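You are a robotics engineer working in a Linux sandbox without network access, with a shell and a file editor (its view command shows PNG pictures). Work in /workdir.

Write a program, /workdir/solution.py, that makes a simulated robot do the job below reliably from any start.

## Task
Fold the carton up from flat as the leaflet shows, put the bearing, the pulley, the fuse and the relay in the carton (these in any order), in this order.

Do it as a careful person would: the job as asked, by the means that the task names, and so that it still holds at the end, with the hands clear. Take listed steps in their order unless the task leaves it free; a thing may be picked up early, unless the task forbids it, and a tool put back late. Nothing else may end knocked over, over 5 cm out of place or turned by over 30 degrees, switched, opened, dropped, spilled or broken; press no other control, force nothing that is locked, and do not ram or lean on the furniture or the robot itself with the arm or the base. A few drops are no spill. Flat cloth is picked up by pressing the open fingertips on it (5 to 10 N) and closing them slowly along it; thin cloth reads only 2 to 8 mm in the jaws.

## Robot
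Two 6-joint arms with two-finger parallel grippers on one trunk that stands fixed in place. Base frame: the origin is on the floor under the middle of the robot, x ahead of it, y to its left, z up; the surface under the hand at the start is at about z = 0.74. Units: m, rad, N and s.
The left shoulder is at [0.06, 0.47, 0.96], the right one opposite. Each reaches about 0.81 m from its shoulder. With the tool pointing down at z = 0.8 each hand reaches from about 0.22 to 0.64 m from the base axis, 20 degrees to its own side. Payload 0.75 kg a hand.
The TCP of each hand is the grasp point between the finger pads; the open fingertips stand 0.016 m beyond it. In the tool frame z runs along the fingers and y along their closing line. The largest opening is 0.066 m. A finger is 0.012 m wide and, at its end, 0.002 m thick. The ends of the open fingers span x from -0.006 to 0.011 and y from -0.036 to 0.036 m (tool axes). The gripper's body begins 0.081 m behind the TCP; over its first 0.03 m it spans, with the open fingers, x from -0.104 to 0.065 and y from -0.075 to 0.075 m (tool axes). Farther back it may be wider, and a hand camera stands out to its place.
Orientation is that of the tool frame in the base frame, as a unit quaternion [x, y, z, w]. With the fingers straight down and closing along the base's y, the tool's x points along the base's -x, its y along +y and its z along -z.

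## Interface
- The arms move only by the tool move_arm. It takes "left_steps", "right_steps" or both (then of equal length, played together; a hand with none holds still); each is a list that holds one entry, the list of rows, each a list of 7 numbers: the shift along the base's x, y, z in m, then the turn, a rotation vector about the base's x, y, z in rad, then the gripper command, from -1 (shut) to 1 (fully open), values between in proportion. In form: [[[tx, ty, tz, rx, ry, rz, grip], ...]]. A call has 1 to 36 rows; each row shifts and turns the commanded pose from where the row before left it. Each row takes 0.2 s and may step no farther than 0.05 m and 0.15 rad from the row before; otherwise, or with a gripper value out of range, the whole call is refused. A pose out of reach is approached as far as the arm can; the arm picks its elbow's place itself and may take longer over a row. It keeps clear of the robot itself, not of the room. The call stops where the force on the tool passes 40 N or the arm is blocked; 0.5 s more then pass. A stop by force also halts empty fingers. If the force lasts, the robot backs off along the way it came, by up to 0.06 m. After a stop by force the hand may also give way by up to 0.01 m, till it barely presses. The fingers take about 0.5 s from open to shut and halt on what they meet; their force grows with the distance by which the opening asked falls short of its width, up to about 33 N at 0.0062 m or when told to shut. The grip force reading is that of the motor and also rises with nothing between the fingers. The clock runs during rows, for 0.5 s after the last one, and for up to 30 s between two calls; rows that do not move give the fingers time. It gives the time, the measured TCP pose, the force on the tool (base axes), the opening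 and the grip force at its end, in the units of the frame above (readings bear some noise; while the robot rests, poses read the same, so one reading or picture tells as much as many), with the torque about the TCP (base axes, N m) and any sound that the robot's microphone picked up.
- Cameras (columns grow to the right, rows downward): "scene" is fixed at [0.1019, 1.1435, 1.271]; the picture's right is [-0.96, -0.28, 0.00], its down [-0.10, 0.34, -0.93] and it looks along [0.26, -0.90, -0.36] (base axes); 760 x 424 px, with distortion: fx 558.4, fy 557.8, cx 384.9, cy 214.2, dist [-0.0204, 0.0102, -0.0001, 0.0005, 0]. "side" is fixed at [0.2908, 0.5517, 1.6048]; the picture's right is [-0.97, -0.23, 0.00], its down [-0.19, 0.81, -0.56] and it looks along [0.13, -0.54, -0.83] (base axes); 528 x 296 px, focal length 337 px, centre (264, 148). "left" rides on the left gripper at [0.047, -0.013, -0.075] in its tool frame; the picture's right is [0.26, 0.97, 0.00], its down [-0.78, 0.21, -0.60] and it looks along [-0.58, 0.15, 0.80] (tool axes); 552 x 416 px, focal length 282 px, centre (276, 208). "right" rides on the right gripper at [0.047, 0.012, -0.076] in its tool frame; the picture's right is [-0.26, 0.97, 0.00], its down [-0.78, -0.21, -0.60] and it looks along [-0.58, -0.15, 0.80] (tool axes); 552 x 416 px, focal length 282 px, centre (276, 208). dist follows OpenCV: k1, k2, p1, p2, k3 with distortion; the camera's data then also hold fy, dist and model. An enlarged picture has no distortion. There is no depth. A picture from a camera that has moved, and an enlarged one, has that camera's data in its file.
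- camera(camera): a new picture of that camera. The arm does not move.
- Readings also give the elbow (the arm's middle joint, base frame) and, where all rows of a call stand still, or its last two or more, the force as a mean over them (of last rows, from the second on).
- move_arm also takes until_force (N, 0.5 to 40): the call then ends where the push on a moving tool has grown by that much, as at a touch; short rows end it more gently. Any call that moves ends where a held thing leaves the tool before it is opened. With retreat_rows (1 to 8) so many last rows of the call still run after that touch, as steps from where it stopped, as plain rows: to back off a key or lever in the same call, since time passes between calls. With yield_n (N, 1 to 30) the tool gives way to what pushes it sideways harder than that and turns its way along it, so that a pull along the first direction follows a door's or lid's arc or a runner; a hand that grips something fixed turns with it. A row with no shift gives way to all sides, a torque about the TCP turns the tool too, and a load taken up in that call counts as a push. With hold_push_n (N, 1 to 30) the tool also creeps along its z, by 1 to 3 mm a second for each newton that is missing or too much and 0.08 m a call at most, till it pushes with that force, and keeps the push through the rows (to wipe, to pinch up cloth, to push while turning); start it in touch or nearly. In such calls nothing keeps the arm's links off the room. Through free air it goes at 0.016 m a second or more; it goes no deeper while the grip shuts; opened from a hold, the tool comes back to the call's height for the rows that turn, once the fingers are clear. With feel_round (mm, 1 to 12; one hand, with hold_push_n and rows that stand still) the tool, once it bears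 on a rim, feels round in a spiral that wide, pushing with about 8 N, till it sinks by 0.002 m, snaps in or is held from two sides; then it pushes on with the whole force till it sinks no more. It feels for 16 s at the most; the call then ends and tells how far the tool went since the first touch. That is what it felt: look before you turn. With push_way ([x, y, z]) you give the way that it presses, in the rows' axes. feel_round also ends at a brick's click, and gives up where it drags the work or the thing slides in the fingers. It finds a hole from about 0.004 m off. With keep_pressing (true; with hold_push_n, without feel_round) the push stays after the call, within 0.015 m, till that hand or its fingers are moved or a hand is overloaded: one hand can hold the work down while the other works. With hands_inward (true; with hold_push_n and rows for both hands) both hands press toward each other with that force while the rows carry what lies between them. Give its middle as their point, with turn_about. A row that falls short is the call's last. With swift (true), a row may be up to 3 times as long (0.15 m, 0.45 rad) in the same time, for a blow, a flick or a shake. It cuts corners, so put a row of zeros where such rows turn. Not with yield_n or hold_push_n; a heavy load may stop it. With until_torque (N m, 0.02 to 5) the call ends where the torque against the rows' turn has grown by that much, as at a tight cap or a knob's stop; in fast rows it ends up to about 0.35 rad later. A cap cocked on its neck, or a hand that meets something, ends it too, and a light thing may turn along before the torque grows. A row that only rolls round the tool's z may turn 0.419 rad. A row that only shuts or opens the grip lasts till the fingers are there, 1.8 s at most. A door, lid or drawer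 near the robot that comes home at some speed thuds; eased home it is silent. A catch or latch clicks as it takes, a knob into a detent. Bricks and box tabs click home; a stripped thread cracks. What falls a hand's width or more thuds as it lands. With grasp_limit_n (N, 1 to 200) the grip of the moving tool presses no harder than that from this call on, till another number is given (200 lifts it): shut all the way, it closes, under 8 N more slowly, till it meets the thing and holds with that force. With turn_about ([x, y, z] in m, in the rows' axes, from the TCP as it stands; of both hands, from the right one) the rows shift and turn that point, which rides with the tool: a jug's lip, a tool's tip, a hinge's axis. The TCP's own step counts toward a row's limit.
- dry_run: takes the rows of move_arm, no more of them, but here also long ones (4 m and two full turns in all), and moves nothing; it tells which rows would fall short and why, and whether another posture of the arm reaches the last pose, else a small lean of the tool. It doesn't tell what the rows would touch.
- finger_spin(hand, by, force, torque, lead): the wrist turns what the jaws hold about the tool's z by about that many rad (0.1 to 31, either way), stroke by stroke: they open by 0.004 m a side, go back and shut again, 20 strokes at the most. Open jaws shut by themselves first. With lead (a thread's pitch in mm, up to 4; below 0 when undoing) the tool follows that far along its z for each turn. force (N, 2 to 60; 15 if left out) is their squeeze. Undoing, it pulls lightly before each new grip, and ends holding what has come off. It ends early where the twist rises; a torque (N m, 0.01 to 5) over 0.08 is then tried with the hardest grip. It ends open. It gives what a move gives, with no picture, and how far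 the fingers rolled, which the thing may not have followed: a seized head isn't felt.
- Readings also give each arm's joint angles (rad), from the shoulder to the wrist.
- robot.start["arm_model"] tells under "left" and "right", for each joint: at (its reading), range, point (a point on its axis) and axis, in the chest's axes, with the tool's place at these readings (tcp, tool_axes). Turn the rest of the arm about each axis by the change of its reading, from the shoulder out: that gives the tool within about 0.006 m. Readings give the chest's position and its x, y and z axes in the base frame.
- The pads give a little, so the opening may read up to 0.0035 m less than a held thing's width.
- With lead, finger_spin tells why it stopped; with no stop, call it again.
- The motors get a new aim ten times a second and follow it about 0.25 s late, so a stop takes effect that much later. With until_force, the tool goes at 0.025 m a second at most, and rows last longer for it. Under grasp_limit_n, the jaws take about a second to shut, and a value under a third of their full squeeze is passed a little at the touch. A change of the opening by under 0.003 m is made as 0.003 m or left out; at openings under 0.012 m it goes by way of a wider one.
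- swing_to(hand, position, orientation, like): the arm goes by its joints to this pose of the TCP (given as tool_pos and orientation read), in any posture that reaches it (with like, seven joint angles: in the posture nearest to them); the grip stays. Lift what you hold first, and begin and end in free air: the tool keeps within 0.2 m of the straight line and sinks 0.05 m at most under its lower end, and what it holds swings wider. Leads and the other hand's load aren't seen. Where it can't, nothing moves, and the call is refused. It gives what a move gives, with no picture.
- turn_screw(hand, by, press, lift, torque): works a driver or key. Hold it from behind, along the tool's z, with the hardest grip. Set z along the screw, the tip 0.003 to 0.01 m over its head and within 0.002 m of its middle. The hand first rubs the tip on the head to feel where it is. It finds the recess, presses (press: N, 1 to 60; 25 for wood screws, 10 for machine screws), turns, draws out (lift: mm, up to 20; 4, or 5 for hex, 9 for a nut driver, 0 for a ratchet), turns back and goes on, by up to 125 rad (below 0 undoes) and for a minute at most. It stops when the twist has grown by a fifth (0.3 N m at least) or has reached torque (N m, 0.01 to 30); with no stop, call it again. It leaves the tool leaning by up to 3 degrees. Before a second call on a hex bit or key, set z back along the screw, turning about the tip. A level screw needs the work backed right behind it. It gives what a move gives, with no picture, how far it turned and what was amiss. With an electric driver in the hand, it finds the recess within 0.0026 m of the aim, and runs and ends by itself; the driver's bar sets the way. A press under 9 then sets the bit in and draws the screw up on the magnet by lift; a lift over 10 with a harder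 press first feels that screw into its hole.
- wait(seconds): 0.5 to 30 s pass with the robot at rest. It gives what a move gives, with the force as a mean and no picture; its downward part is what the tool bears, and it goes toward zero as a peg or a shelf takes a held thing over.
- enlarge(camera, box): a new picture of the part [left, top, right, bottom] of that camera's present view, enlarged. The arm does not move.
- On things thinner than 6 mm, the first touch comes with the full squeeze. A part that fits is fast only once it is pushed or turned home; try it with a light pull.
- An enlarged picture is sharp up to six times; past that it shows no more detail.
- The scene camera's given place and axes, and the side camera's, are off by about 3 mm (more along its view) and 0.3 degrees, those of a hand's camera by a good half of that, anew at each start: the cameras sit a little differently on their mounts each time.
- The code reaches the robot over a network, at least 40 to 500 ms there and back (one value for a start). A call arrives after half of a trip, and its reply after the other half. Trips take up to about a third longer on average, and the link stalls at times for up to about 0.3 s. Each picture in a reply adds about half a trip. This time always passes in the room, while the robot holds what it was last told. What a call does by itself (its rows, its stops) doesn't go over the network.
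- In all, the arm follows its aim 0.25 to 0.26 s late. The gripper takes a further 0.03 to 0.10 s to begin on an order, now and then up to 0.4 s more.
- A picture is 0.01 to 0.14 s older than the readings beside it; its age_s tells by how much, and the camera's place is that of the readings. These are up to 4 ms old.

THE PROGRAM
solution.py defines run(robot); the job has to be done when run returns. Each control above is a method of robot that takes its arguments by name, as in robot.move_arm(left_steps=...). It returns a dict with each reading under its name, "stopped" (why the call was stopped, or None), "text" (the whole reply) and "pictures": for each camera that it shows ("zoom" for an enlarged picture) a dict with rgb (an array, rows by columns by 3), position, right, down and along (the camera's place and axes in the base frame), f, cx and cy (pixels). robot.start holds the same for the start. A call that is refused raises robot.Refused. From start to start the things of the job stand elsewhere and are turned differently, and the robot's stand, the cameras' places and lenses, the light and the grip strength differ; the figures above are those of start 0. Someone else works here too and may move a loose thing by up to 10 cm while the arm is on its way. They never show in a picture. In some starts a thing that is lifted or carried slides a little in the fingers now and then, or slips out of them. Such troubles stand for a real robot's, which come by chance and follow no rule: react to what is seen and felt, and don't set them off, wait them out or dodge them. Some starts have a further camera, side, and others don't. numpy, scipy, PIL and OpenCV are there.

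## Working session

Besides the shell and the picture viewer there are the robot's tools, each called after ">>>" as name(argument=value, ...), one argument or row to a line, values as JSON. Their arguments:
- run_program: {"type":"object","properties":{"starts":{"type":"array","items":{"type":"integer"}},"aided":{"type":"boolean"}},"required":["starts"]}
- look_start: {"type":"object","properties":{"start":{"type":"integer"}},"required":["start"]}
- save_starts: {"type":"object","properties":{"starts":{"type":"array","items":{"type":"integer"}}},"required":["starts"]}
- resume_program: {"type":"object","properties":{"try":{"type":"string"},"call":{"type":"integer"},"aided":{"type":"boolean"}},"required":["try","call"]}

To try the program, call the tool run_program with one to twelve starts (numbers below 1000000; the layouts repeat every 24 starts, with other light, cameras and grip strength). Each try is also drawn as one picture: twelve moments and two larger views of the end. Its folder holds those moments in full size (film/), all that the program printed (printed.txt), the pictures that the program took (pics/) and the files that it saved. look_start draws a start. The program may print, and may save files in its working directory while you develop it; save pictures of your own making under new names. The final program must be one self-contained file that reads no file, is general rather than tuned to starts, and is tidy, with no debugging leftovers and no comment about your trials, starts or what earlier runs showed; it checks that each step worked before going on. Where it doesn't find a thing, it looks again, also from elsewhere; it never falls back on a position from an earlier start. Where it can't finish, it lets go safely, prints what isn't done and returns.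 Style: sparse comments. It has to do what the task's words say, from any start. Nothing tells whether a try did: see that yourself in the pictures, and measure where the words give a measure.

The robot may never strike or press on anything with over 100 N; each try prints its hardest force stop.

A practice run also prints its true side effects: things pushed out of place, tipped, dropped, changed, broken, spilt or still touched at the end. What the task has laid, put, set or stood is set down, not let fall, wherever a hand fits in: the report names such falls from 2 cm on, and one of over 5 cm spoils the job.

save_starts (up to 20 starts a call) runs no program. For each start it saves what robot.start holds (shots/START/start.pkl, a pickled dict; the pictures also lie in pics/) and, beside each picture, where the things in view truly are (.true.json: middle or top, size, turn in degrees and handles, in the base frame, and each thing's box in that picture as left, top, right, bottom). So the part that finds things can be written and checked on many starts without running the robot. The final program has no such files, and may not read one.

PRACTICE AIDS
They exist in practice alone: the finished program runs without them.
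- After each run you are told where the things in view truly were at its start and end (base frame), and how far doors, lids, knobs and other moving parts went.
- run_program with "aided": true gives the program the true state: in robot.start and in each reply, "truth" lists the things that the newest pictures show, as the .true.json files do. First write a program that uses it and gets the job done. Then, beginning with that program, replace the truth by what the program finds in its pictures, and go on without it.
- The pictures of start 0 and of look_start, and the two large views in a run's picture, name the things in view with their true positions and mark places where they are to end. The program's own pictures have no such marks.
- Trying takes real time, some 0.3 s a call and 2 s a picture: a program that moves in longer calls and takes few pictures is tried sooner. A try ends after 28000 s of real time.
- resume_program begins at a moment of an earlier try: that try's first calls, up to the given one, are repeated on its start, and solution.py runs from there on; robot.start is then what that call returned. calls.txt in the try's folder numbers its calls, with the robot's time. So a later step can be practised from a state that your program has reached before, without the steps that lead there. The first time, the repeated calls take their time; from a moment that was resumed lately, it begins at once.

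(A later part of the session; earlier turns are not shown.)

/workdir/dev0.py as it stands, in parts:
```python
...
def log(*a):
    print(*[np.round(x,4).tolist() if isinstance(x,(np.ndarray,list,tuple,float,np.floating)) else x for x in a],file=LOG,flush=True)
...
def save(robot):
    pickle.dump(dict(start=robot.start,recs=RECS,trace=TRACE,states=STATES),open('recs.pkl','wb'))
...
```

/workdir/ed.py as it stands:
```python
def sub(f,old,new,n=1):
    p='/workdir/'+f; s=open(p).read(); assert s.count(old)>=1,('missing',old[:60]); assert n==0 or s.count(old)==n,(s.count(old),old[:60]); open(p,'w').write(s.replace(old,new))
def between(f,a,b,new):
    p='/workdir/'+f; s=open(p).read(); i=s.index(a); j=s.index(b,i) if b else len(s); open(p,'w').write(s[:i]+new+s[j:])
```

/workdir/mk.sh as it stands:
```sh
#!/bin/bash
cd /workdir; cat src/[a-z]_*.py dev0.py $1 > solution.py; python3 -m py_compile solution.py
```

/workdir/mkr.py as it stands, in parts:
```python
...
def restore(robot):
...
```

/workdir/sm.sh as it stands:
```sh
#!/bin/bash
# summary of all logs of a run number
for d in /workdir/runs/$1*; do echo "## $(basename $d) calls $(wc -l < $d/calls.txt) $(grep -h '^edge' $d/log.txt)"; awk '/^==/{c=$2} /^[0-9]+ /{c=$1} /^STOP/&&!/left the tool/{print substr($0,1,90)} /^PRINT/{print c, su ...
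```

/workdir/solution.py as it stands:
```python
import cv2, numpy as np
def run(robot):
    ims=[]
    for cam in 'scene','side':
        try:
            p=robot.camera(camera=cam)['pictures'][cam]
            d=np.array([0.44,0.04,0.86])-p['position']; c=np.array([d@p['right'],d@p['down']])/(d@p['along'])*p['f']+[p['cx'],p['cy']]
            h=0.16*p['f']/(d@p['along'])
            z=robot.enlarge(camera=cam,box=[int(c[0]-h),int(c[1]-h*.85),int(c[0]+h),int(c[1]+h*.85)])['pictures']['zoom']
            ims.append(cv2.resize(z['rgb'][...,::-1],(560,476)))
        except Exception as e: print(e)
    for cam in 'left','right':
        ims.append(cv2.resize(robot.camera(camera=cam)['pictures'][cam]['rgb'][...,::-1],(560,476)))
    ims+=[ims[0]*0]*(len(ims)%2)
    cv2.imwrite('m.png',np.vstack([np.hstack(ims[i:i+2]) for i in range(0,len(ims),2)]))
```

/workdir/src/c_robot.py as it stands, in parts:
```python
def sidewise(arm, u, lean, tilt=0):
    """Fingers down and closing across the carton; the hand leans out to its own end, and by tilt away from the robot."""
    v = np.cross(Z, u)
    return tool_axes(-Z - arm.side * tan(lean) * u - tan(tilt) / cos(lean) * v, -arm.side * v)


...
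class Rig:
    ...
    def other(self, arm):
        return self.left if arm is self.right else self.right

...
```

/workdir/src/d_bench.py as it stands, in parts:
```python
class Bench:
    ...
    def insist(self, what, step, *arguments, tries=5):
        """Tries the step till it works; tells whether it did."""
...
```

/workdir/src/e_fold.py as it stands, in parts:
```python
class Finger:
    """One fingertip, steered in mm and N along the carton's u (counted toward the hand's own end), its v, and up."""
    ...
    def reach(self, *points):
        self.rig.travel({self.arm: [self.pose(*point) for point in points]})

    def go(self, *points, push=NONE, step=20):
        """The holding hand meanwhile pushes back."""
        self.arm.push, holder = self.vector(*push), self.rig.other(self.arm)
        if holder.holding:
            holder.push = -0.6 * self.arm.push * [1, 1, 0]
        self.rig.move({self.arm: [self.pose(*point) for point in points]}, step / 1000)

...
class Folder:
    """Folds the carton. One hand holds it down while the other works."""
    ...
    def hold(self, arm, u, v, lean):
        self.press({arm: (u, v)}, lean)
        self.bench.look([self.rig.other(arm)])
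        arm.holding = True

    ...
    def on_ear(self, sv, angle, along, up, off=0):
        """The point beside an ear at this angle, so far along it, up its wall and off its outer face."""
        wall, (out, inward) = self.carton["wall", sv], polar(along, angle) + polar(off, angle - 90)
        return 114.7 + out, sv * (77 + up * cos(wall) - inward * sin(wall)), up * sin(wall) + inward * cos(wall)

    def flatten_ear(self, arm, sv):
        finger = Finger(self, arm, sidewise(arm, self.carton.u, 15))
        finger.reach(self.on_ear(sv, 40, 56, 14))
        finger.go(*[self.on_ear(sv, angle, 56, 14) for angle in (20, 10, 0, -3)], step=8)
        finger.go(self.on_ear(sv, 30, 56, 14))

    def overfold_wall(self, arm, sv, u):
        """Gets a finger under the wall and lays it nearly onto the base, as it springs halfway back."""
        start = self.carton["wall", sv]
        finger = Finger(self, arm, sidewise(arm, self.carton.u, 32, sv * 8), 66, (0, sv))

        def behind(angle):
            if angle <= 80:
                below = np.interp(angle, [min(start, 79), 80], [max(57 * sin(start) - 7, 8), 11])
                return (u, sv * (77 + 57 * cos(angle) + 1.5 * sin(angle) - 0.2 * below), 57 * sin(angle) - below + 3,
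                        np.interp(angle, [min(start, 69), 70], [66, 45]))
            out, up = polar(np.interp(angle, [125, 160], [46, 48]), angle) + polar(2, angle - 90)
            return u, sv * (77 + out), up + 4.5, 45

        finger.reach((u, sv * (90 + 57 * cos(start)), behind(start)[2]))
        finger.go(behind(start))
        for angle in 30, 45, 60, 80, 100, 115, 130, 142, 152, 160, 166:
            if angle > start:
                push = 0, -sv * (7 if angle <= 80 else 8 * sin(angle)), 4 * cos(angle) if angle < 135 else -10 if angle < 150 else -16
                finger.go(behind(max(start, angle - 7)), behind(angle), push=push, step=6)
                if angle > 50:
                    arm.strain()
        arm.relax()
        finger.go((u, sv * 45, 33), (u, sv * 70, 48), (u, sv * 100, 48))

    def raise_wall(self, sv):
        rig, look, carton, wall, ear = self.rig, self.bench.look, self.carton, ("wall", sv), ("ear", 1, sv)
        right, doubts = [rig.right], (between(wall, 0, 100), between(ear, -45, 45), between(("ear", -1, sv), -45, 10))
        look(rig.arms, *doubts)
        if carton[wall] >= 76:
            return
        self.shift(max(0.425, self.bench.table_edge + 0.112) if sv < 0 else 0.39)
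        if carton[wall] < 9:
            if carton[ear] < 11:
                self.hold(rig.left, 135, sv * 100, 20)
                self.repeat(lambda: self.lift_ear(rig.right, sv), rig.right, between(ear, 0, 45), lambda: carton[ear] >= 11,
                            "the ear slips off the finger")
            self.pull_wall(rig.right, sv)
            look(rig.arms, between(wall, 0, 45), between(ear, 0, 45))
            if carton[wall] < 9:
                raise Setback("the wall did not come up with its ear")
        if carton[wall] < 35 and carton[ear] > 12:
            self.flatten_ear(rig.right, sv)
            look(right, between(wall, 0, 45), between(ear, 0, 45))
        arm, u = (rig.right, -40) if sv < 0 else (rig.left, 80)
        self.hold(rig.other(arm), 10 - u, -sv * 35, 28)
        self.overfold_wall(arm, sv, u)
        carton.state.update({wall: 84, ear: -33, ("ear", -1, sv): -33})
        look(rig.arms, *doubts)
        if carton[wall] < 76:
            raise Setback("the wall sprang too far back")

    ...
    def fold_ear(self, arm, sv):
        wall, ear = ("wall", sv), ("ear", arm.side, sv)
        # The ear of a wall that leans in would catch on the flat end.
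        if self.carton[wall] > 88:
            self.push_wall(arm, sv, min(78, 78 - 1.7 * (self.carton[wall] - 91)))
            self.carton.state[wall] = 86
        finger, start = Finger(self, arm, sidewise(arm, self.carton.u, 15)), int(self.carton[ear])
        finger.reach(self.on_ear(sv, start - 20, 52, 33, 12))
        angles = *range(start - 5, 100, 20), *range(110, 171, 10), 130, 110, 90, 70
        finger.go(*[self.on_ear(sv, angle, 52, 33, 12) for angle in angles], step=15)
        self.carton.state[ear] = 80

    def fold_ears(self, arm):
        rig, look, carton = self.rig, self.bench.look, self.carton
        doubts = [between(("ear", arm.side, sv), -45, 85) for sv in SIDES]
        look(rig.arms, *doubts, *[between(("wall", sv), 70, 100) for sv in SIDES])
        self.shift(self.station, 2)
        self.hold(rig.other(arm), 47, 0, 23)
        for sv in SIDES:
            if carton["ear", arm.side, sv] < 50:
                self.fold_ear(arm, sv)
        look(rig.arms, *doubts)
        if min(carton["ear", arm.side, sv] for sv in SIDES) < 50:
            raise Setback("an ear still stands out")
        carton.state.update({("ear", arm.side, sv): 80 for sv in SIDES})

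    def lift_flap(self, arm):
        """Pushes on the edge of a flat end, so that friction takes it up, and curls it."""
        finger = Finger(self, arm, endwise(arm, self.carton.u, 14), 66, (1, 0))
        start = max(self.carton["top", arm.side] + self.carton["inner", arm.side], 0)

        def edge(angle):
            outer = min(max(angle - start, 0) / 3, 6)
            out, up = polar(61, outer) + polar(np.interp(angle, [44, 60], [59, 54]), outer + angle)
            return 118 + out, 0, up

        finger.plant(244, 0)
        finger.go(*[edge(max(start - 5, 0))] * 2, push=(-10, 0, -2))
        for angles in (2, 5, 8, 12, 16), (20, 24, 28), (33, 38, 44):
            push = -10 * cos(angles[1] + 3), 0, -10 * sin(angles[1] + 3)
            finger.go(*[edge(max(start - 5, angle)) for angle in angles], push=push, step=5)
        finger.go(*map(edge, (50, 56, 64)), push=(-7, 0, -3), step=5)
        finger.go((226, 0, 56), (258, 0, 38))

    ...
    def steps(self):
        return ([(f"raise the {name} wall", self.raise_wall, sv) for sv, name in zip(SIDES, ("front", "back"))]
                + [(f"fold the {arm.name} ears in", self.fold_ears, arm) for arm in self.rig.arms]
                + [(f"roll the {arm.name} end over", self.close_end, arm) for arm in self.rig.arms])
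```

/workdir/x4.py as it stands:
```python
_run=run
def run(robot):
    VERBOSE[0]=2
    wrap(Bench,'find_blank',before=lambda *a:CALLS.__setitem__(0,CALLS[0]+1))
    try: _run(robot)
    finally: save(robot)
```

```bash
cd /workdir && python3 - <<'EOF'
from ed import *
f='src/e_fold.py'
sub(f,'''        finger = Finger(self, arm, sidewise(arm, self.carton.u, 32, sv * 8), 66, (0, sv))
''','''        finger = Finger(self, arm, sidewise(arm, self.carton.u, 33, sv * 8), 66, (0, sv))
''')
sub(f,'''            return u, sv * (77 + out), up + 4.5, 45
''','''            return u, sv * (77 + out), up + 4.5, 45, sidewise(arm, self.carton.u, 33, sv * np.interp(angle, [80, 130], [8, 15]))
''')
sub(f,'''        arm, u = (rig.right, -40) if sv < 0 else (rig.left, 80)
        self.hold(rig.other(arm), 10 - u, -sv * 35, 28)
''','''        arm, u, v = (rig.right, -40, 45) if sv < 0 else (rig.left, 80, -35)
        self.hold(rig.other(arm), 38 - u, v, 30)
''')
sub(f,'''        finger, start = Finger(self, arm, sidewise(arm, self.carton.u, 15)), int(self.carton[ear])
        finger.reach(self.on_ear(sv, start - 20, 52, 33, 12))
        angles = *range(start - 5, 100, 20), *range(110, 171, 10), 130, 110, 90, 70
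''','''        finger = Finger(self, arm, sidewise(arm, self.carton.u, 15))
        finger.reach(self.on_ear(sv, -57, 52, 33, 12))
        angles = *range(-42, 100, 20), *range(110, 171, 10), 130, 110, 90, 70
''')
sub(f,'''        doubts = [between(("ear", arm.side, sv), -45, 85) for sv in SIDES]
''','''        doubts = [[{("ear", arm.side, sv): angle} for angle in (-35, -10, 80)] for sv in SIDES]
''')
sub(f,'if carton["ear", arm.side, sv] < 50:','if carton["ear", arm.side, sv] < 35:')
sub(f,'for sv in SIDES) < 50:','for sv in SIDES) < 35:')
sub(f,'''        finger.go(*[edge(max(start - 5, 0))] * 2, push=(-10, 0, -2))
        for angles in (2, 5, 8, 12, 16), (20, 24, 28), (33, 38, 44):
            push = -10 * cos(angles[1] + 3), 0, -10 * sin(angles[1] + 3)
''','''        finger.go(*[edge(max(start - 5, 0))] * 2, push=(-10, 0, -2))
        for angles, force in ((2, 5, 8, 12, 16), 11.5), ((20, 24, 28), 13), ((33, 38, 44), 12):
            push = -force * cos(angles[1] + 3), 0, -force * sin(angles[1] + 3)
''')
EOF
grep '^==' runs/055_start5/log.txt | sed -n '6,12p'; cat > y.py <<'EOF'
def run(robot):
    VERBOSE[0]=2; b,k=restore(robot); f=Folder(b)
    try:
        for st in f.steps()[4:]: b.insist(*st,tries=2)
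    finally: save(robot)
EOF
python3 mkr.py 055_start5 $(grep '^==.*roll the left' runs/055_start5/log.txt | head -1 | cut -d' ' -f2) y.py
```

```text
== 48 move the fuse aside
== 64 raise the front wall
== 132 raise the back wall
== 189 fold the left ears in
== 233 fold the right ears in
== 245 roll the left end over
== 381 roll the right end over
runs/055_start5
242 410.5 s move_arm
243 413.6 s move_arm
244 413.7 s camera
245 413.9 s camera
246 418.6 s move_arm
247 419.8 s move_arm
248 420.7 s move_arm
```

>>> resume_program(
  try="055_start5",
  call=243,
  aided=true,
)

```text
start 5: the program ran to its end; ended at 607 s after 107 calls; force stops 0; side effects: none; picture: runs/057_start5/film.png
truly, at the start (base frame, m): carton middle [0.46, 0.031, 0.741], turned -97.0 degrees; bearing middle [0.559, 0.384, 0.75], turned 68.0 degrees; carton inside top [0.464, 0.03, 0.743], turned -97.0 degrees; pulley middle [0.34, 0.299, 0.755], turned -3.0 degrees; fuse middle [0.496, -0.313, 0.754], turned -29.0 degrees; relay middle [0.734, -0.326, 0.756], turned 86.0 degrees; carton left front ear middle [0.376, 0.193, 0.741], turned to 0.0 degrees (shut 90.0, open 0.0); carton front wall middle [0.355, 0.045, 0.741], turned to 0.0 degrees (shut 90.0, open 0.0); carton right front ear middle [0.337, -0.104, 0.741], turned to 0.0 degrees (shut 90.0, open 0.0); carton left outer wall middle [0.479, 0.177, 0.741], turned to 0.0 degrees (shut 90.0, open 0.0); carton left wall top middle [0.483, 0.209, 0.741], turned to 0.0 degrees (shut 90.0, open 0.0); carton left inner wall middle [0.487, 0.241, 0.741], turned to 0.0 degrees (shut 90.0, open 0.0); carton right outer wall middle [0.441, -0.115, 0.741], turned to 0.0 degrees (shut 90.0, open 0.0); carton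 right wall top middle [0.436, -0.147, 0.741], turned to 0.0 degrees (shut 90.0, open 0.0); carton right inner wall middle [0.432, -0.179, 0.741], turned to 0.0 degrees (shut 90.0, open 0.0); carton left back ear middle [0.583, 0.166, 0.741], turned to 0.0 degrees (shut 90.0, open 0.0)
truly, at the end (base frame, m): carton middle [0.404, -0.007, 0.741], turned -91.0 degrees; bearing middle [0.559, 0.384, 0.75], turned 68.0 degrees; carton inside top [0.408, -0.007, 0.743], turned -91.0 degrees; pulley middle [0.333, 0.416, 0.755], turned -4.0 degrees; fuse middle [0.489, -0.433, 0.754], turned -29.0 degrees; relay middle [0.734, -0.326, 0.756], turned 86.0 degrees; carton right wall top middle [0.402, -0.122, 0.799], turned to 92.8 degrees (shut 90.0, open 0.0); carton right inner wall middle [0.402, -0.118, 0.771], turned to 86.5 degrees (shut 90.0, open 0.0); carton right outer wall middle [0.402, -0.125, 0.771], turned to 89.5 degrees (shut 90.0, open 0.0); carton right front ear middle [0.36, -0.121, 0.77], turned to 89.6 degrees (shut 90.0, open 0.0); carton right back ear middle [0.444, -0.123, 0.77], turned to 89.6 degrees (shut 90.0, open 0.0); carton front wall middle [0.327, -0.005, 0.771], turned to 89.2 degrees (shut 90.0, open 0.0); carton back wall middle [0.481, -0.008, 0.771], turned to 89.2 degrees (shut 90.0, open 0.0); carton left wall top middle [0.406, 0.108, 0.799], turned to 91.9 degrees (shut 90.0, open 0.0); carton left outer wall middle [0.406, 0.112, 0.771], turned to 89.5 degrees (shut 90.0, open 0.0); carton left inner wall middle [0.406, 0.105, 0.771], turned to 87.4 degrees (shut 90.0, open 0.0)
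truly, parts that move: carton left front ear turns from 90 (shut) to 0 (open) degrees: 0 at the start, -76.8 to 96.4 on the way, 89.6 at the end; carton front wall turns from 90 (shut) to 0 (open) degrees: 0 at the start, 0 to 160.9 on the way, 89.2 at the end; carton right front ear turns from 90 (shut) to 0 (open) degrees: 0 at the start, -76.8 to 90 on the way, 89.6 at the end; carton left outer wall turns from 90 (shut) to 0 (open) degrees: 0 at the start, -0.1 to 90.9 on the way, 89.5 at the end; carton left wall top turns from 90 (shut) to 0 (open) degrees: 0 at the start, 0 to 99.1 on the way, 91.9 at the end; carton left inner wall turns from 90 (shut) to 0 (open) degrees: 0 at the start, -0.1 to 111.6 on the way, 87.4 at the end; carton right outer wall turns from 90 (shut) to 0 (open) degrees: 0 at the start, -2.6 to 90.5 on the way, 89.5 at the end; carton right wall top turns from 90 (shut) to 0 (open) degrees: 0 at the start, -0.1 to 98.7 on the way, 92.8 at the end
```

```bash
cd /workdir && cat > fl.sh <<'EOF'
#!/bin/bash
for d in /workdir/runs/$1*; do echo "## $(basename $d)"; sed 's/, / /g' $d/log.txt | awk '/plant \[24/{p=1; n=0; next} p&&/ at \[/{n++; if(n>=2&&n<=4){sub(/.* at /,""); sub(/w66 /,""); gsub(/[lr](iw|ow|wt)=/,""); gsub(/ [a-z]+=[0-9]+/,""); printf "%s | ", $0}} /lift_flap/{p=0; print $3}' | cut -c1-200; done
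EOF
chmod +x fl.sh; ./fl.sh 057; ./sm.sh 057; ./mk.sh x4.py
```

```text
## 057_start5
[234 -1 25] [-1 10 -6] 16 9 3 9 | [230 -1 36] [-1 10 -4] 16 13 4 14 | [220 -1 47] [1 7 -3] 12 16 30 0 | left
[233 -1 25] [-1 -10 -6] 11 9 4 10 | [228 -1 35] [0 -9 -5] 15 14 6 14 | [216 -4 47] [0 -5 -5] 14 15 15 | right
[218 -7 28] [1 0 -7] 14 4 14 19 | [214 -9 36] [0 -1 -7] 12 5 15 21 | [209 -10 45] [-2 -3 -6] 11 7 17 25 | right
## 057_start5 calls 350 
```

>>> run_program(
  starts=[1,2,6,7,9,10],
  aided=true,
)

```text
start 1: the program ran to its end; ended at 818 s after 435 calls; force stops 1, the hardest at 40 N; side effects: none; picture: runs/058_start1/film.png
truly, at the start (base frame, m): carton middle [0.515, -0.008, 0.741], turned -92.0 degrees; bearing middle [0.648, 0.268, 0.75], turned 8.0 degrees; carton inside top [0.519, -0.008, 0.743], turned -92.0 degrees; pulley middle [0.471, 0.318, 0.755], turned 171.0 degrees; fuse middle [0.408, -0.442, 0.754], turned -135.0 degrees; relay middle [0.593, -0.323, 0.756], turned 159.0 degrees; carton left front ear middle [0.416, 0.146, 0.741], turned to 0.0 degrees (shut 90.0, open 0.0); carton front wall middle [0.409, -0.003, 0.741], turned to 0.0 degrees (shut 90.0, open 0.0); carton right front ear middle [0.404, -0.153, 0.741], turned to 0.0 degrees (shut 90.0, open 0.0); carton left outer wall middle [0.521, 0.14, 0.741], turned to 0.0 degrees (shut 90.0, open 0.0); carton left wall top middle [0.522, 0.172, 0.741], turned to 0.0 degrees (shut 90.0, open 0.0); carton left inner wall middle [0.523, 0.204, 0.741], turned to 0.0 degrees (shut 90.0, open 0.0); carton right outer wall middle [0.509, -0.155, 0.741], turned to 0.0 degrees (shut 90.0, open 0.0); carton right wall top middle [0.507, -0.187, 0.741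], turned to 0.0 degrees (shut 90.0, open 0.0); carton right inner wall middle [0.506, -0.219, 0.741], turned to 0.0 degrees (shut 90.0, open 0.0); carton left back ear middle [0.625, 0.137, 0.741], turned to 0.0 degrees (shut 90.0, open 0.0)
truly, at the end (base frame, m): carton middle [0.421, -0.003, 0.741], turned -89.0 degrees; bearing middle [0.387, 0.053, 0.753], turned 15.0 degrees; carton inside top [0.425, -0.003, 0.743], turned -89.0 degrees; pulley middle [0.451, 0.056, 0.758], turned -163.0 degrees; fuse middle [0.418, -0.064, 0.757], turned -178.0 degrees; relay middle [0.408, 0.0, 0.759], turned -180.0 degrees; carton right wall top middle [0.424, -0.118, 0.799], turned to 92.7 degrees (shut 90.0, open 0.0); carton left wall top middle [0.418, 0.112, 0.799], turned to 91.2 degrees (shut 90.0, open 0.0); carton right outer wall middle [0.424, -0.122, 0.771], turned to 89.5 degrees (shut 90.0, open 0.0); carton left outer wall middle [0.418, 0.115, 0.771], turned to 89.5 degrees (shut 90.0, open 0.0); carton right inner wall middle [0.424, -0.115, 0.771], turned to 86.6 degrees (shut 90.0, open 0.0); carton left inner wall middle [0.419, 0.108, 0.771], turned to 88.1 degrees (shut 90.0, open 0.0); carton right front ear middle [0.382, -0.119, 0.77], turned to 89.6 degrees (shut 90.0, open 0.0); carton right back ear middle [0.467, -0.117, 0.77], turned to 89.6 degrees (shut 90.0, open 0.0); carton left back ear middle [0.461, 0.113, 0.77], turned to 89.6 degrees (shut 90.0, open 0.0); carton left front ear middle [0.376, 0.111, 0.77], turned to 89.6 degrees (shut 90.0, open 0.0)
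truly, parts that move: carton left front ear turns from 90 (shut) to 0 (open) degrees: 0 at the start, -78.5 to 90.3 on the way, 89.6 at the end; carton front wall turns from 90 (shut) to 0 (open) degrees: 0 at the start, 0 to 161.4 on the way, 89.3 at the end; carton right front ear turns from 90 (shut) to 0 (open) degrees: 0 at the start, -78.5 to 90 on the way, 89.6 at the end; carton left outer wall turns from 90 (shut) to 0 (open) degrees: 0 at the start, -0.1 to 90.5 on the way, 89.5 at the end; carton left wall top turns from 90 (shut) to 0 (open) degrees: 0 at the start, 0 to 98.3 on the way, 91.2 at the end; carton left inner wall turns from 90 (shut) to 0 (open) degrees: 0 at the start, -0.2 to 113.3 on the way, 88.1 at the end; carton right outer wall turns from 90 (shut) to 0 (open) degrees: 0 at the start, -2 to 90.5 on the way, 89.5 at the end; carton right wall top turns from 90 (shut) to 0 (open) degrees: 0 at the start, 0 to 99.8 on the way, 92.7 at the end
Trying to move the pulley aside: stopped in row 3 (left hand): the held thing left the tool.
Trying to roll the left end over: stopped in row 5 (right hand): the force on the tool passed its limit at 40 N (the readings are from after the stop).
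Trying to put the pulley in the carton: the jaws missed the pulley.
The carton is folded and holds all four parts.

start 2: the program ran to its end; ended at 885 s after 426 calls; force stops 1, the hardest at 40 N; side effects: none; picture: runs/058_start2/film.png
truly, at the start (base frame, m): carton middle [0.488, 0.025, 0.741], turned -107.0 degrees; bearing middle [0.484, 0.424, 0.75], turned -37.0 degrees; carton inside top [0.492, 0.024, 0.743], turned -107.0 degrees; pulley middle [0.416, 0.273, 0.755], turned 101.0 degrees; fuse middle [0.407, -0.311, 0.754], turned 73.0 degrees; relay middle [0.567, -0.322, 0.756], turned -113.0 degrees; carton right front ear middle [0.346, -0.089, 0.741], turned to 0.0 degrees (shut 90.0, open 0.0); carton right outer wall middle [0.446, -0.116, 0.741], turned to 0.0 degrees (shut 90.0, open 0.0); carton right wall top middle [0.437, -0.147, 0.741], turned to 0.0 degrees (shut 90.0, open 0.0); carton right inner wall middle [0.428, -0.178, 0.741], turned to 0.0 degrees (shut 90.0, open 0.0); carton front wall middle [0.387, 0.055, 0.741], turned to 0.0 degrees (shut 90.0, open 0.0); carton left front ear middle [0.431, 0.198, 0.741], turned to 0.0 degrees (shut 90.0, open 0.0); carton right back ear middle [0.545, -0.148, 0.741], turned to 0.0 degrees (shut 90.0, open 0.0); carton left outer wall middle [0.53, 0.166, 0.741], turned to 0.0 degrees (shut 90.0, open 0.0); carton back wall middle [0.589, -0.005, 0.741], turned to 0.0 degrees (shut 90.0, open 0.0); carton left wall top middle [0.539, 0.197, 0.741], turned to 0.0 degrees (shut 90.0, open 0.0)
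truly, at the end (base frame, m): carton middle [0.399, -0.008, 0.741], turned -87.0 degrees; bearing middle [0.361, 0.047, 0.753], turned -4.0 degrees; carton inside top [0.403, -0.008, 0.743], turned -87.0 degrees; pulley middle [0.426, 0.051, 0.758], turned 111.0 degrees; fuse middle [0.396, -0.067, 0.757], turned 3.0 degrees; relay middle [0.388, -0.005, 0.759], turned -180.0 degrees; carton left wall top middle [0.393, 0.107, 0.799], turned to 92.8 degrees (shut 90.0, open 0.0); carton right wall top middle [0.406, -0.123, 0.799], turned to 92.8 degrees (shut 90.0, open 0.0); carton left outer wall middle [0.393, 0.11, 0.771], turned to 89.5 degrees (shut 90.0, open 0.0); carton right outer wall middle [0.406, -0.127, 0.771], turned to 89.5 degrees (shut 90.0, open 0.0); carton left inner wall middle [0.393, 0.103, 0.771], turned to 86.5 degrees (shut 90.0, open 0.0); carton left back ear middle [0.435, 0.109, 0.77], turned to 89.6 degrees (shut 90.0, open 0.0); carton right inner wall middle [0.406, -0.12, 0.771], turned to 86.5 degrees (shut 90.0, open 0.0); carton right front ear middle [0.364, -0.126, 0.77], turned to 89.6 degrees (shut 90.0, open 0.0); carton left front ear middle [0.351, 0.104, 0.77], turned to 89.6 degrees (shut 90.0, open 0.0); carton right back ear middle [0.448, -0.121, 0.77], turned to 89.6 degrees (shut 90.0, open 0.0)
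truly, parts that move: carton right front ear turns from 90 (shut) to 0 (open) degrees: 0 at the start, -76.7 to 90 on the way, 89.6 at the end; carton right outer wall turns from 90 (shut) to 0 (open) degrees: 0 at the start, -2.3 to 90.4 on the way, 89.5 at the end; carton right wall top turns from 90 (shut) to 0 (open) degrees: 0 at the start, 0 to 99.2 on the way, 92.8 at the end; carton right inner wall turns from 90 (shut) to 0 (open) degrees: 0 at the start, 0 to 110.6 on the way, 86.5 at the end; carton front wall turns from 90 (shut) to 0 (open) degrees: 0 at the start, 0 to 161 on the way, 89.4 at the end; carton left front ear turns from 90 (shut) to 0 (open) degrees: 0 at the start, -76.7 to 90 on the way, 89.6 at the end; carton right back ear turns from 90 (shut) to 0 (open) degrees: 0 at the start, -73.4 to 90 on the way, 89.6 at the end; carton left outer wall turns from 90 (shut) to 0 (open) degrees: 0 at the start, -0.1 to 90.5 on the way, 89.5 at the end
Trying to raise the front wall: stopped in row 2 (right hand): the force on the tool passed its limit at 40 N (the readings are from after the stop).
Trying to put the bearing in the carton: stopped in row 5 (left hand): the held thing left the tool.
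The carton is folded and holds all four parts.

start 6: the program ran to its end; ended at 656 s after 391 calls; force stops 3, the hardest at 40 N; side effects: none; picture: runs/058_start6/film.png
truly, at the start (base frame, m): carton middle [0.473, 0.042, 0.741], turned -106.0 degrees; bearing middle [0.63, 0.31, 0.75], turned 70.0 degrees; carton inside top [0.477, 0.041, 0.743], turned -106.0 degrees; pulley middle [0.53, 0.348, 0.755], turned -167.0 degrees; fuse middle [0.344, -0.254, 0.754], turned -55.0 degrees; relay middle [0.433, -0.323, 0.756], turned 77.0 degrees; carton front wall middle [0.371, 0.071, 0.741], turned to 0.0 degrees (shut 90.0, open 0.0); carton left front ear middle [0.413, 0.214, 0.741], turned to 0.0 degrees (shut 90.0, open 0.0); carton right front ear middle [0.332, -0.073, 0.741], turned to 0.0 degrees (shut 90.0, open 0.0); carton left outer wall middle [0.513, 0.184, 0.741], turned to 0.0 degrees (shut 90.0, open 0.0); carton left wall top middle [0.522, 0.215, 0.741], turned to 0.0 degrees (shut 90.0, open 0.0); carton left inner wall middle [0.531, 0.246, 0.741], turned to 0.0 degrees (shut 90.0, open 0.0); carton right wall top middle [0.424, -0.131, 0.741], turned to 0.0 degrees (shut 90.0, open 0.0); carton right outer wall middle [0.433, -0.1, 0.741], turned to 0.0 degrees (shut 90.0, open 0.0); carton right inner wall middle [0.415, -0.162, 0.741], turned to 0.0 degrees (shut 90.0, open 0.0); carton back wall middle [0.575, 0.013, 0.741], turned to 0.0 degrees (shut 90.0, open 0.0)
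truly, at the end (base frame, m): carton middle [0.413, -0.002, 0.741], turned -93.0 degrees; bearing middle [0.63, 0.31, 0.75], turned 70.0 degrees; carton inside top [0.417, -0.002, 0.743], turned -93.0 degrees; pulley middle [0.524, 0.427, 0.755], turned -167.0 degrees; fuse middle [0.31, -0.446, 0.754], turned -54.0 degrees; relay middle [0.432, -0.415, 0.756], turned 78.0 degrees; carton left wall top middle [0.422, 0.152, 0.791], turned to 25.8 degrees (shut 90.0, open 0.0); carton left inner wall middle [0.421, 0.133, 0.816], turned to 53.6 degrees (shut 90.0, open 0.0); carton right inner wall middle [0.402, -0.213, 0.742], turned to 0.6 degrees (shut 90.0, open 0.0); carton right wall top middle [0.404, -0.182, 0.742], turned to 0.5 degrees (shut 90.0, open 0.0); carton left outer wall middle [0.421, 0.134, 0.765], turned to 52.8 degrees (shut 90.0, open 0.0); carton left front ear middle [0.363, 0.122, 0.781], turned to 79.2 degrees (shut 90.0, open 0.0); carton right back ear middle [0.463, -0.127, 0.78], turned to 77.5 degrees (shut 90.0, open 0.0); carton right outer wall middle [0.405, -0.149, 0.742], turned to 0.1 degrees (shut 90.0, open 0.0); carton left back ear middle [0.476, 0.116, 0.78], turned to 79.3 degrees (shut 90.0, open 0.0); carton right front ear middle [0.35, -0.121, 0.781], turned to 77.4 degrees (shut 90.0, open 0.0)
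truly, parts that move: carton front wall turns from 90 (shut) to 0 (open) degrees: 0 at the start, 0 to 150.1 on the way, 65.5 at the end; carton left front ear turns from 90 (shut) to 0 (open) degrees: 0 at the start, -44.2 to 126.3 on the way, 79.2 at the end; carton right front ear turns from 90 (shut) to 0 (open) degrees: 0 at the start, -44.2 to 78.9 on the way, 77.4 at the end; carton left outer wall turns from 90 (shut) to 0 (open) degrees: 0 at the start, -0.2 to 96.9 on the way, 52.8 at the end; carton left wall top turns from 90 (shut) to 0 (open) degrees: 0 at the start, 0 to 64.5 on the way, 25.8 at the end; carton left inner wall turns from 90 (shut) to 0 (open) degrees: 0 at the start, 0 to 120.2 on the way, 53.6 at the end; carton right wall top turns from 90 (shut) to 0 (open) degrees: 0 at the start, 0 to 1.1 on the way, 0.5 at the end; carton right outer wall turns from 90 (shut) to 0 (open) degrees: 0 at the start, -2.1 to 0.7 on the way, 0.1 at the end
Trying to raise the front wall: stopped in row 2 (right hand): the force on the tool passed its limit at 40 N (the readings are from after the stop).
Trying to roll the left end over: the end sprang open.
Trying to roll the left end over: stopped in row 2 (right hand): the force on the tool passed its limit at 40 N (the readings are from after the stop).
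Trying to roll the left end over: stopped in row 3 (right hand): the force on the tool passed its limit at 40 N (the readings are from after the stop).
Trying to roll the left end over: the carton is not where it was looked for.
Trying to roll the left end over: the carton is not where it was looked for.
Not done: roll the left end over; roll the right end over; put the bearing in the carton; put the pulley in the carton; put the relay in the carton; put the fuse in the carton

start 7: the program ran to its end; ended at 683 s after 425 calls; force stops 0; side effects: none; picture: runs/058_start7/film.png
truly, at the start (base frame, m): carton middle [0.424, -0.059, 0.741], turned 86.0 degrees; bearing middle [0.265, 0.394, 0.75], turned -20.0 degrees; carton inside top [0.42, -0.058, 0.743], turned 86.0 degrees; pulley middle [0.443, 0.343, 0.755], turned -75.0 degrees; fuse middle [0.557, -0.304, 0.754], turned -150.0 degrees; relay middle [0.277, -0.263, 0.756], turned -42.0 degrees; carton right back ear middle [0.331, 0.098, 0.741], turned to 0.0 degrees (shut 90.0, open 0.0); carton right wall top middle [0.438, 0.121, 0.741], turned to 0.0 degrees (shut 90.0, open 0.0); carton left back ear middle [0.309, -0.2, 0.741], turned to 0.0 degrees (shut 90.0, open 0.0); carton right outer wall middle [0.435, 0.088, 0.741], turned to 0.0 degrees (shut 90.0, open 0.0); carton right inner wall middle [0.44, 0.152, 0.741], turned to 0.0 degrees (shut 90.0, open 0.0); carton back wall middle [0.319, -0.051, 0.741], turned to 0.0 degrees (shut 90.0, open 0.0); carton left outer wall middle [0.413, -0.206, 0.741], turned to 0.0 degrees (shut 90.0, open 0.0); carton left wall top middle [0.411, -0.238, 0.741], turned to 0.0 degrees (shut 90.0, open 0.0); carton left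 inner wall middle [0.409, -0.27, 0.741], turned to 0.0 degrees (shut 90.0, open 0.0); carton right front ear middle [0.539, 0.083, 0.741], turned to 0.0 degrees (shut 90.0, open 0.0)
truly, at the end (base frame, m): carton middle [0.404, 0.0, 0.741], turned 92.0 degrees; bearing middle [0.365, 0.056, 0.753], turned 3.0 degrees; carton inside top [0.4, 0.0, 0.743], turned 92.0 degrees; pulley middle [0.429, 0.059, 0.758], turned -67.0 degrees; fuse middle [0.401, -0.06, 0.757], turned -178.0 degrees; relay middle [0.41, 0.005, 0.759], turned -8.0 degrees; carton right wall top middle [0.399, 0.116, 0.799], turned to 91.6 degrees (shut 90.0, open 0.0); carton left wall top middle [0.408, -0.115, 0.799], turned to 92.2 degrees (shut 90.0, open 0.0); carton right outer wall middle [0.399, 0.119, 0.771], turned to 89.5 degrees (shut 90.0, open 0.0); carton left outer wall middle [0.409, -0.118, 0.771], turned to 89.5 degrees (shut 90.0, open 0.0); carton right inner wall middle [0.4, 0.112, 0.771], turned to 87.7 degrees (shut 90.0, open 0.0); carton left inner wall middle [0.408, -0.111, 0.771], turned to 87.1 degrees (shut 90.0, open 0.0); carton right front ear middle [0.442, 0.117, 0.77], turned to 89.6 degrees (shut 90.0, open 0.0); carton left back ear middle [0.366, -0.116, 0.77], turned to 89.6 degrees (shut 90.0, open 0.0); carton right back ear middle [0.357, 0.114, 0.77], turned to 89.6 degrees (shut 90.0, open 0.0); carton left front ear middle [0.451, -0.113, 0.77], turned to 89.6 degrees (shut 90.0, open 0.0)
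truly, parts that move: carton right back ear turns from 90 (shut) to 0 (open) degrees: 0 at the start, -77.8 to 110.5 on the way, 89.6 at the end; carton right wall top turns from 90 (shut) to 0 (open) degrees: 0 at the start, 0 to 99.3 on the way, 91.6 at the end; carton left back ear turns from 90 (shut) to 0 (open) degrees: 0 at the start, -77.8 to 90 on the way, 89.6 at the end; carton right outer wall turns from 90 (shut) to 0 (open) degrees: 0 at the start, -0.1 to 92.5 on the way, 89.5 at the end; carton right inner wall turns from 90 (shut) to 0 (open) degrees: 0 at the start, -0.1 to 113.4 on the way, 87.7 at the end; carton back wall turns from 90 (shut) to 0 (open) degrees: 0 at the start, 0 to 161.2 on the way, 89.3 at the end; carton left outer wall turns from 90 (shut) to 0 (open) degrees: 0 at the start, -1.9 to 90.5 on the way, 89.5 at the end; carton left wall top turns from 90 (shut) to 0 (open) degrees: 0 at the start, 0 to 98.9 on the way, 92.2 at the end
The carton is folded and holds all four parts.

start 9: the program ran to its end; ended at 724 s after 386 calls; force stops 0; side effects: none; picture: runs/058_start9/film.png
truly, at the start (base frame, m): carton middle [0.457, 0.055, 0.741], turned 105.0 degrees; bearing middle [0.325, 0.465, 0.75], turned 128.0 degrees; carton inside top [0.453, 0.054, 0.743], turned 105.0 degrees; pulley middle [0.439, 0.418, 0.755], turned 60.0 degrees; fuse middle [0.346, -0.43, 0.754], turned -28.0 degrees; relay middle [0.585, -0.326, 0.756], turned -21.0 degrees; carton right back ear middle [0.317, 0.172, 0.741], turned to 0.0 degrees (shut 90.0, open 0.0); carton right wall top middle [0.41, 0.229, 0.741], turned to 0.0 degrees (shut 90.0, open 0.0); carton right outer wall middle [0.418,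 0.197, 0.741], turned to 0.0 degrees (shut 90.0, open 0.0); carton right inner wall middle [0.402, 0.259, 0.741], turned to 0.0 degrees (shut 90.0, open 0.0); carton right front ear middle [0.519, 0.226, 0.741], turned to 0.0 degrees (shut 90.0, open 0.0); carton back wall middle [0.354, 0.027, 0.741], turned to 0.0 degrees (shut 90.0, open 0.0); carton left back ear middle [0.395, -0.117, 0.741], turned to 0.0 degrees (shut 90.0, open 0.0); carton front wall middle [0.559, 0.082, 0.741], turned to 0.0 degrees (shut 90.0, open 0.0); carton left outer wall middle [0.495, -0.088, 0.741], turned to 0.0 degrees (shut 90.0, open 0.0); carton left wall top middle [0.503, -0.119, 0.741], turned to 0.0 degrees (shut 90.0, open 0.0)
truly, at the end (base frame, m): carton middle [0.411, 0.001, 0.741], turned 92.0 degrees; bearing middle [0.373, 0.058, 0.753], turned 134.0 degrees; carton inside top [0.407, 0.001, 0.743], turned 92.0 degrees; pulley middle [0.437, 0.061, 0.758], turned 77.0 degrees; fuse middle [0.411, -0.06, 0.757], turned 2.0 degrees; relay middle [0.419, 0.0, 0.759], turned 2.0 degrees; carton left wall top middle [0.416, -0.114, 0.799], turned to 92.5 degrees (shut 90.0, open 0.0); carton right wall top middle [0.407, 0.117, 0.799], turned to 92.0 degrees (shut 90.0, open 0.0); carton left outer wall middle [0.416, -0.117, 0.771], turned to 89.5 degrees (shut 90.0, open 0.0); carton right outer wall middle [0.406, 0.12, 0.771], turned to 89.5 degrees (shut 90.0, open 0.0); carton left inner wall middle [0.416, -0.11, 0.771], turned to 86.8 degrees (shut 90.0, open 0.0); carton left back ear middle [0.374, -0.115, 0.77], turned to 89.6 degrees (shut 90.0, open 0.0); carton right inner wall middle [0.407, 0.113, 0.771], turned to 87.3 degrees (shut 90.0, open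 0.0); carton left front ear middle [0.458, -0.112, 0.77], turned to 89.6 degrees (shut 90.0, open 0.0); carton right front ear middle [0.449, 0.118, 0.77], turned to 89.6 degrees (shut 90.0, open 0.0); carton right back ear middle [0.364, 0.115, 0.77], turned to 89.6 degrees (shut 90.0, open 0.0)
truly, parts that move: carton right back ear turns from 90 (shut) to 0 (open) degrees: 0 at the start, -78.7 to 90.1 on the way, 89.6 at the end; carton right wall top turns from 90 (shut) to 0 (open) degrees: 0 at the start, 0 to 99.4 on the way, 92 at the end; carton right outer wall turns from 90 (shut) to 0 (open) degrees: 0 at the start, -0.1 to 90.5 on the way, 89.5 at the end; carton right inner wall turns from 90 (shut) to 0 (open) degrees: 0 at the start, -0.1 to 110 on the way, 87.3 at the end; carton right front ear turns from 90 (shut) to 0 (open) degrees: 0 at the start, -66.8 to 90.8 on the way, 89.6 at the end; carton back wall turns from 90 (shut) to 0 (open) degrees: 0 at the start, 0 to 161.4 on the way, 89.3 at the end; carton left back ear turns from 90 (shut) to 0 (open) degrees: 0 at the start, -78.7 to 90 on the way, 89.6 at the end; carton front wall turns from 90 (shut) to 0 (open) degrees: 0 at the start, 0 to 159.7 on the way, 89.3 at the end
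Trying to put the pulley in the carton: stopped in row 4 (left hand): the held thing left the tool.
The carton is folded and holds all four parts.

start 10: the program ran to its end; ended at 740 s after 458 calls; force stops 3, the hardest at 40 N; side effects: none; picture: runs/058_start10/film.png
truly, at the start (base frame, m): carton middle [0.411, -0.012, 0.741], turned -109.0 degrees; bearing middle [0.311, 0.418, 0.75], turned -43.0 degrees; carton inside top [0.414, -0.013, 0.743], turned -109.0 degrees; pulley middle [0.347, 0.306, 0.755], turned -117.0 degrees; fuse middle [0.392, -0.296, 0.754], turned -19.0 degrees; relay middle [0.589, -0.386, 0.756], turned 122.0 degrees; carton left front ear middle [0.36, 0.163, 0.741], turned to 0.0 degrees (shut 90.0, open 0.0); carton left wall top middle [0.469, 0.158, 0.741], turned to 0.0 degrees (shut 90.0, open 0.0); carton left outer wall middle [0.458, 0.127, 0.741], turned to 0.0 degrees (shut 90.0, open 0.0); carton left inner wall middle [0.479, 0.188, 0.741], turned to 0.0 degrees (shut 90.0, open 0.0); carton right wall top middle [0.353, -0.182, 0.741], turned to 0.0 degrees (shut 90.0, open 0.0); carton right inner wall middle [0.342, -0.213, 0.741], turned to 0.0 degrees (shut 90.0, open 0.0); carton front wall middle [0.311, 0.022, 0.741], turned to 0.0 degrees (shut 90.0, open 0.0); carton right outer wall middle [0.363, -0.152, 0.741], turned to 0.0 degrees (shut 90.0, open 0.0); carton right front ear middle [0.264, -0.12, 0.741], turned to 0.0 degrees (shut 90.0, open 0.0); carton left back ear middle [0.558, 0.096, 0.741], turned to 0.0 degrees (shut 90.0, open 0.0)
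truly, at the end (base frame, m): carton middle [0.417, 0.01, 0.741], turned -88.0 degrees; bearing middle [0.376, 0.066, 0.753], turned -29.0 degrees; carton inside top [0.421, 0.01, 0.743], turned -88.0 degrees; pulley middle [0.443, 0.069, 0.758], turned -105.0 degrees; fuse middle [0.408, -0.05, 0.757], turned 3.0 degrees; relay middle [0.402, 0.009, 0.759], turned -179.0 degrees; carton left wall top middle [0.412, 0.125, 0.799], turned to 90.8 degrees (shut 90.0, open 0.0); carton right wall top middle [0.422, -0.105, 0.799], turned to 92.3 degrees (shut 90.0, open 0.0); carton left outer wall middle [0.412, 0.128, 0.771], turned to 89.5 degrees (shut 90.0, open 0.0); carton right outer wall middle [0.422, -0.109, 0.771], turned to 89.5 degrees (shut 90.0, open 0.0); carton left inner wall middle [0.412, 0.121, 0.771], turned to 88.5 degrees (shut 90.0, open 0.0); carton right inner wall middle [0.421, -0.102, 0.771], turned to 87.0 degrees (shut 90.0, open 0.0); carton left back ear middle [0.454, 0.127, 0.77], turned to 89.6 degrees (shut 90.0, open 0.0); carton left front ear middle [0.37, 0.123, 0.77], turned to 89.6 degrees (shut 90.0, open 0.0); carton right front ear middle [0.379, -0.107, 0.77], turned to 89.6 degrees (shut 90.0, open 0.0); carton right back ear middle [0.464, -0.103, 0.77], turned to 89.6 degrees (shut 90.0, open 0.0)
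truly, parts that move: carton left front ear turns from 90 (shut) to 0 (open) degrees: 0 at the start, -74.3 to 99.1 on the way, 89.6 at the end; carton left wall top turns from 90 (shut) to 0 (open) degrees: 0 at the start, 0 to 98.6 on the way, 90.8 at the end; carton left outer wall turns from 90 (shut) to 0 (open) degrees: 0 at the start, -0.1 to 91.3 on the way, 89.5 at the end; carton left inner wall turns from 90 (shut) to 0 (open) degrees: 0 at the start, -0.4 to 113.1 on the way, 88.5 at the end; carton right wall top turns from 90 (shut) to 0 (open) degrees: 0 at the start, 0 to 99.7 on the way, 92.3 at the end; carton right inner wall turns from 90 (shut) to 0 (open) degrees: 0 at the start, 0 to 111.3 on the way, 87 at the end; carton front wall turns from 90 (shut) to 0 (open) degrees: 0 at the start, 0 to 159.1 on the way, 89.3 at the end; carton right outer wall turns from 90 (shut) to 0 (open) degrees: 0 at the start, -2.7 to 90.5 on the way, 89.5 at the end
Trying to raise the front wall: stopped in row 2 (right hand): the force on the tool passed its limit at 40 N (the readings are from after the stop).
Trying to raise the back wall: stopped in row 2 (right hand): the force on the tool passed its limit at 40 N (the readings are from after the stop).
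Trying to roll the left end over: stopped in row 4 (right hand): the force on the tool passed its limit at 40 N (the readings are from after the stop).
Trying to put the fuse in the carton: stopped in row 4 (right hand): the held thing left the tool.
The carton is folded and holds all four parts.
```

```bash
cd /workdir
cat > st.sh <<'EOF'
#!/bin/bash
# context of every force stop
for d in /workdir/runs/$1*; do sed 's/, / /g' $d/log.txt | grep -B${2:-2} '^STOP.*40 N' | sed "s/: the force.*//; s/^STOP/$(basename $d) STOP/" | cut -c1-130; done
EOF
chmod +x st.sh; ./st.sh 058 3; python3 cl.py 12 058_start1 058_start2 058_start6 058_start10 058_start7 058_start9
```

```text
    [77 0 53] at [80 2 50] w49 [-6 6 3] 17 bw=86 fw=86 lbe=90 liw=11 low=89 lwt=97
    [75 0 35] at [75 -3 32] w49 [-7 6 5] 16 liw=30 lwt=98
    [87 0 16] at [85 -3 15] w36 [-7 7 4] 16 liw=53
058_start1 STOP 247 stopped in row 5 (right hand)
    [-40 -41 35] at [-38 -42 32] w45 [-8 -7 16] 16 fw=140 lfe=-8 rfe=-7
    [-40 -36 29] at [-38 -39 28] w44 [-11 -13 26] 17 fw=147 lfe=-26 rfe=-27
    [-40 -33 23] at [-38 -35 22] w44 [-9 -12 24] 21 fw=157 lfe=-61 rfe=-61
058_start10 STOP 120 stopped in row 2 (right hand)
--
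    [80 86 48] at [81 86 49] w45 [17 -6 -4] 21 bw=81 rbe=9
    [80 71 50] at [81 69 49] w45 [15 -6 -6] 21 bw=102
    [80 59 47] at [82 60 47] w46 [16 -7 -5] 21 bw=113 rbe=8
058_start10 STOP 177 stopped in row 2 (right hand)
--
    [77 0 53] at [80 3 51] w49 [-5 7 5] 17 bw=86 fw=86 lbe=91 lfe=91 liw=12 low=89 lwt=94
    [75 0 35] at [75 -2 32] w49 [-6 6 6] 16 liw=30 lwt=99
    [87 0 16] at [86 -3 16] w34 [-7 5 4] 16 lbe=90 lfe=90 liw=53 lwt=98
058_start10 STOP 274 stopped in row 4 (right hand)
    [-40 -41 35] at [-38 -42 33] w45 [-9 -6 17] 14 fw=141 lfe=-10 rfe=-10
    [-40 -36 29] at [-38 -39 27] w45 [-14 -12 25] 14 fw=149 lfe=-32 rfe=-33
    [-40 -33 23] at [-38 -35 19] w45 [-12 -12 25] 15 fw=161 lfe=-77 rfe=-77
058_start2 STOP 141 stopped in row 2 (right hand)
    [-40 -49 41] at [-40 -46 40] w44 [-8 -6 7] 16 fw=127 rfe=0
    [-40 -41 35] at [-37 -44 30] w44 [-10 -6 15] 16 fw=138 lfe=-5 rfe=-4
    [-40 -36 29] at [-37 -41 26] w44 [-13 -12 24] 16 fw=146 lfe=-23 rfe=-24
058_start6 STOP 166 stopped in row 2 (right hand)
--
    [100 0 86] at [98 2 101] w65 [-6 6 13] 16 bw=83 fw=77 lbe=89 lfe=90 low=88 lwt=33
    [79 0 70] at [97 13 73] w55 [-8 17 10] 16 bw=82 fw=78 lbe=124 lfe=105 liw=61 low=93 lwt=30
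    [77 0 53] at [94 15 59] w50 [-10 18 16] 15 liw=65 lwt=29
058_start6 STOP 336 stopped in row 2 (right hand)
--
    [85 100 43] at [86 102 45] w0 [-12 11 1] 16 bw=85 lbe=84
354 push_wall left 1 100  | 
    [100 0 86] at [97 3 100] w65 [-9 8 16] 14 bw=83 fw=78 lbe=93 lfe=93 low=91
058_start6 STOP 357 stopped in row 3 (right hand)
## 058_start1

  raise the front wall: 120!:37lu/fi 
  raise the back wall: 177!:33fi/lu 
  roll the left end over: 274!:33ra/lu 
## 058_start2

  raise the front wall: 141!:28lu/lu 
## 058_start6

  raise the front wall: 166!:43lu/lu 
  roll the left end over: 336!:42ra/lu 357!:76fi/lu 
## 058_start10

  raise the front wall: 120!:41lu/lu 
  raise the back wall: 177!:33fi/lu 
  roll the left end over: 274!:34ra/lu 
## 058_start7

## 058_start9
```

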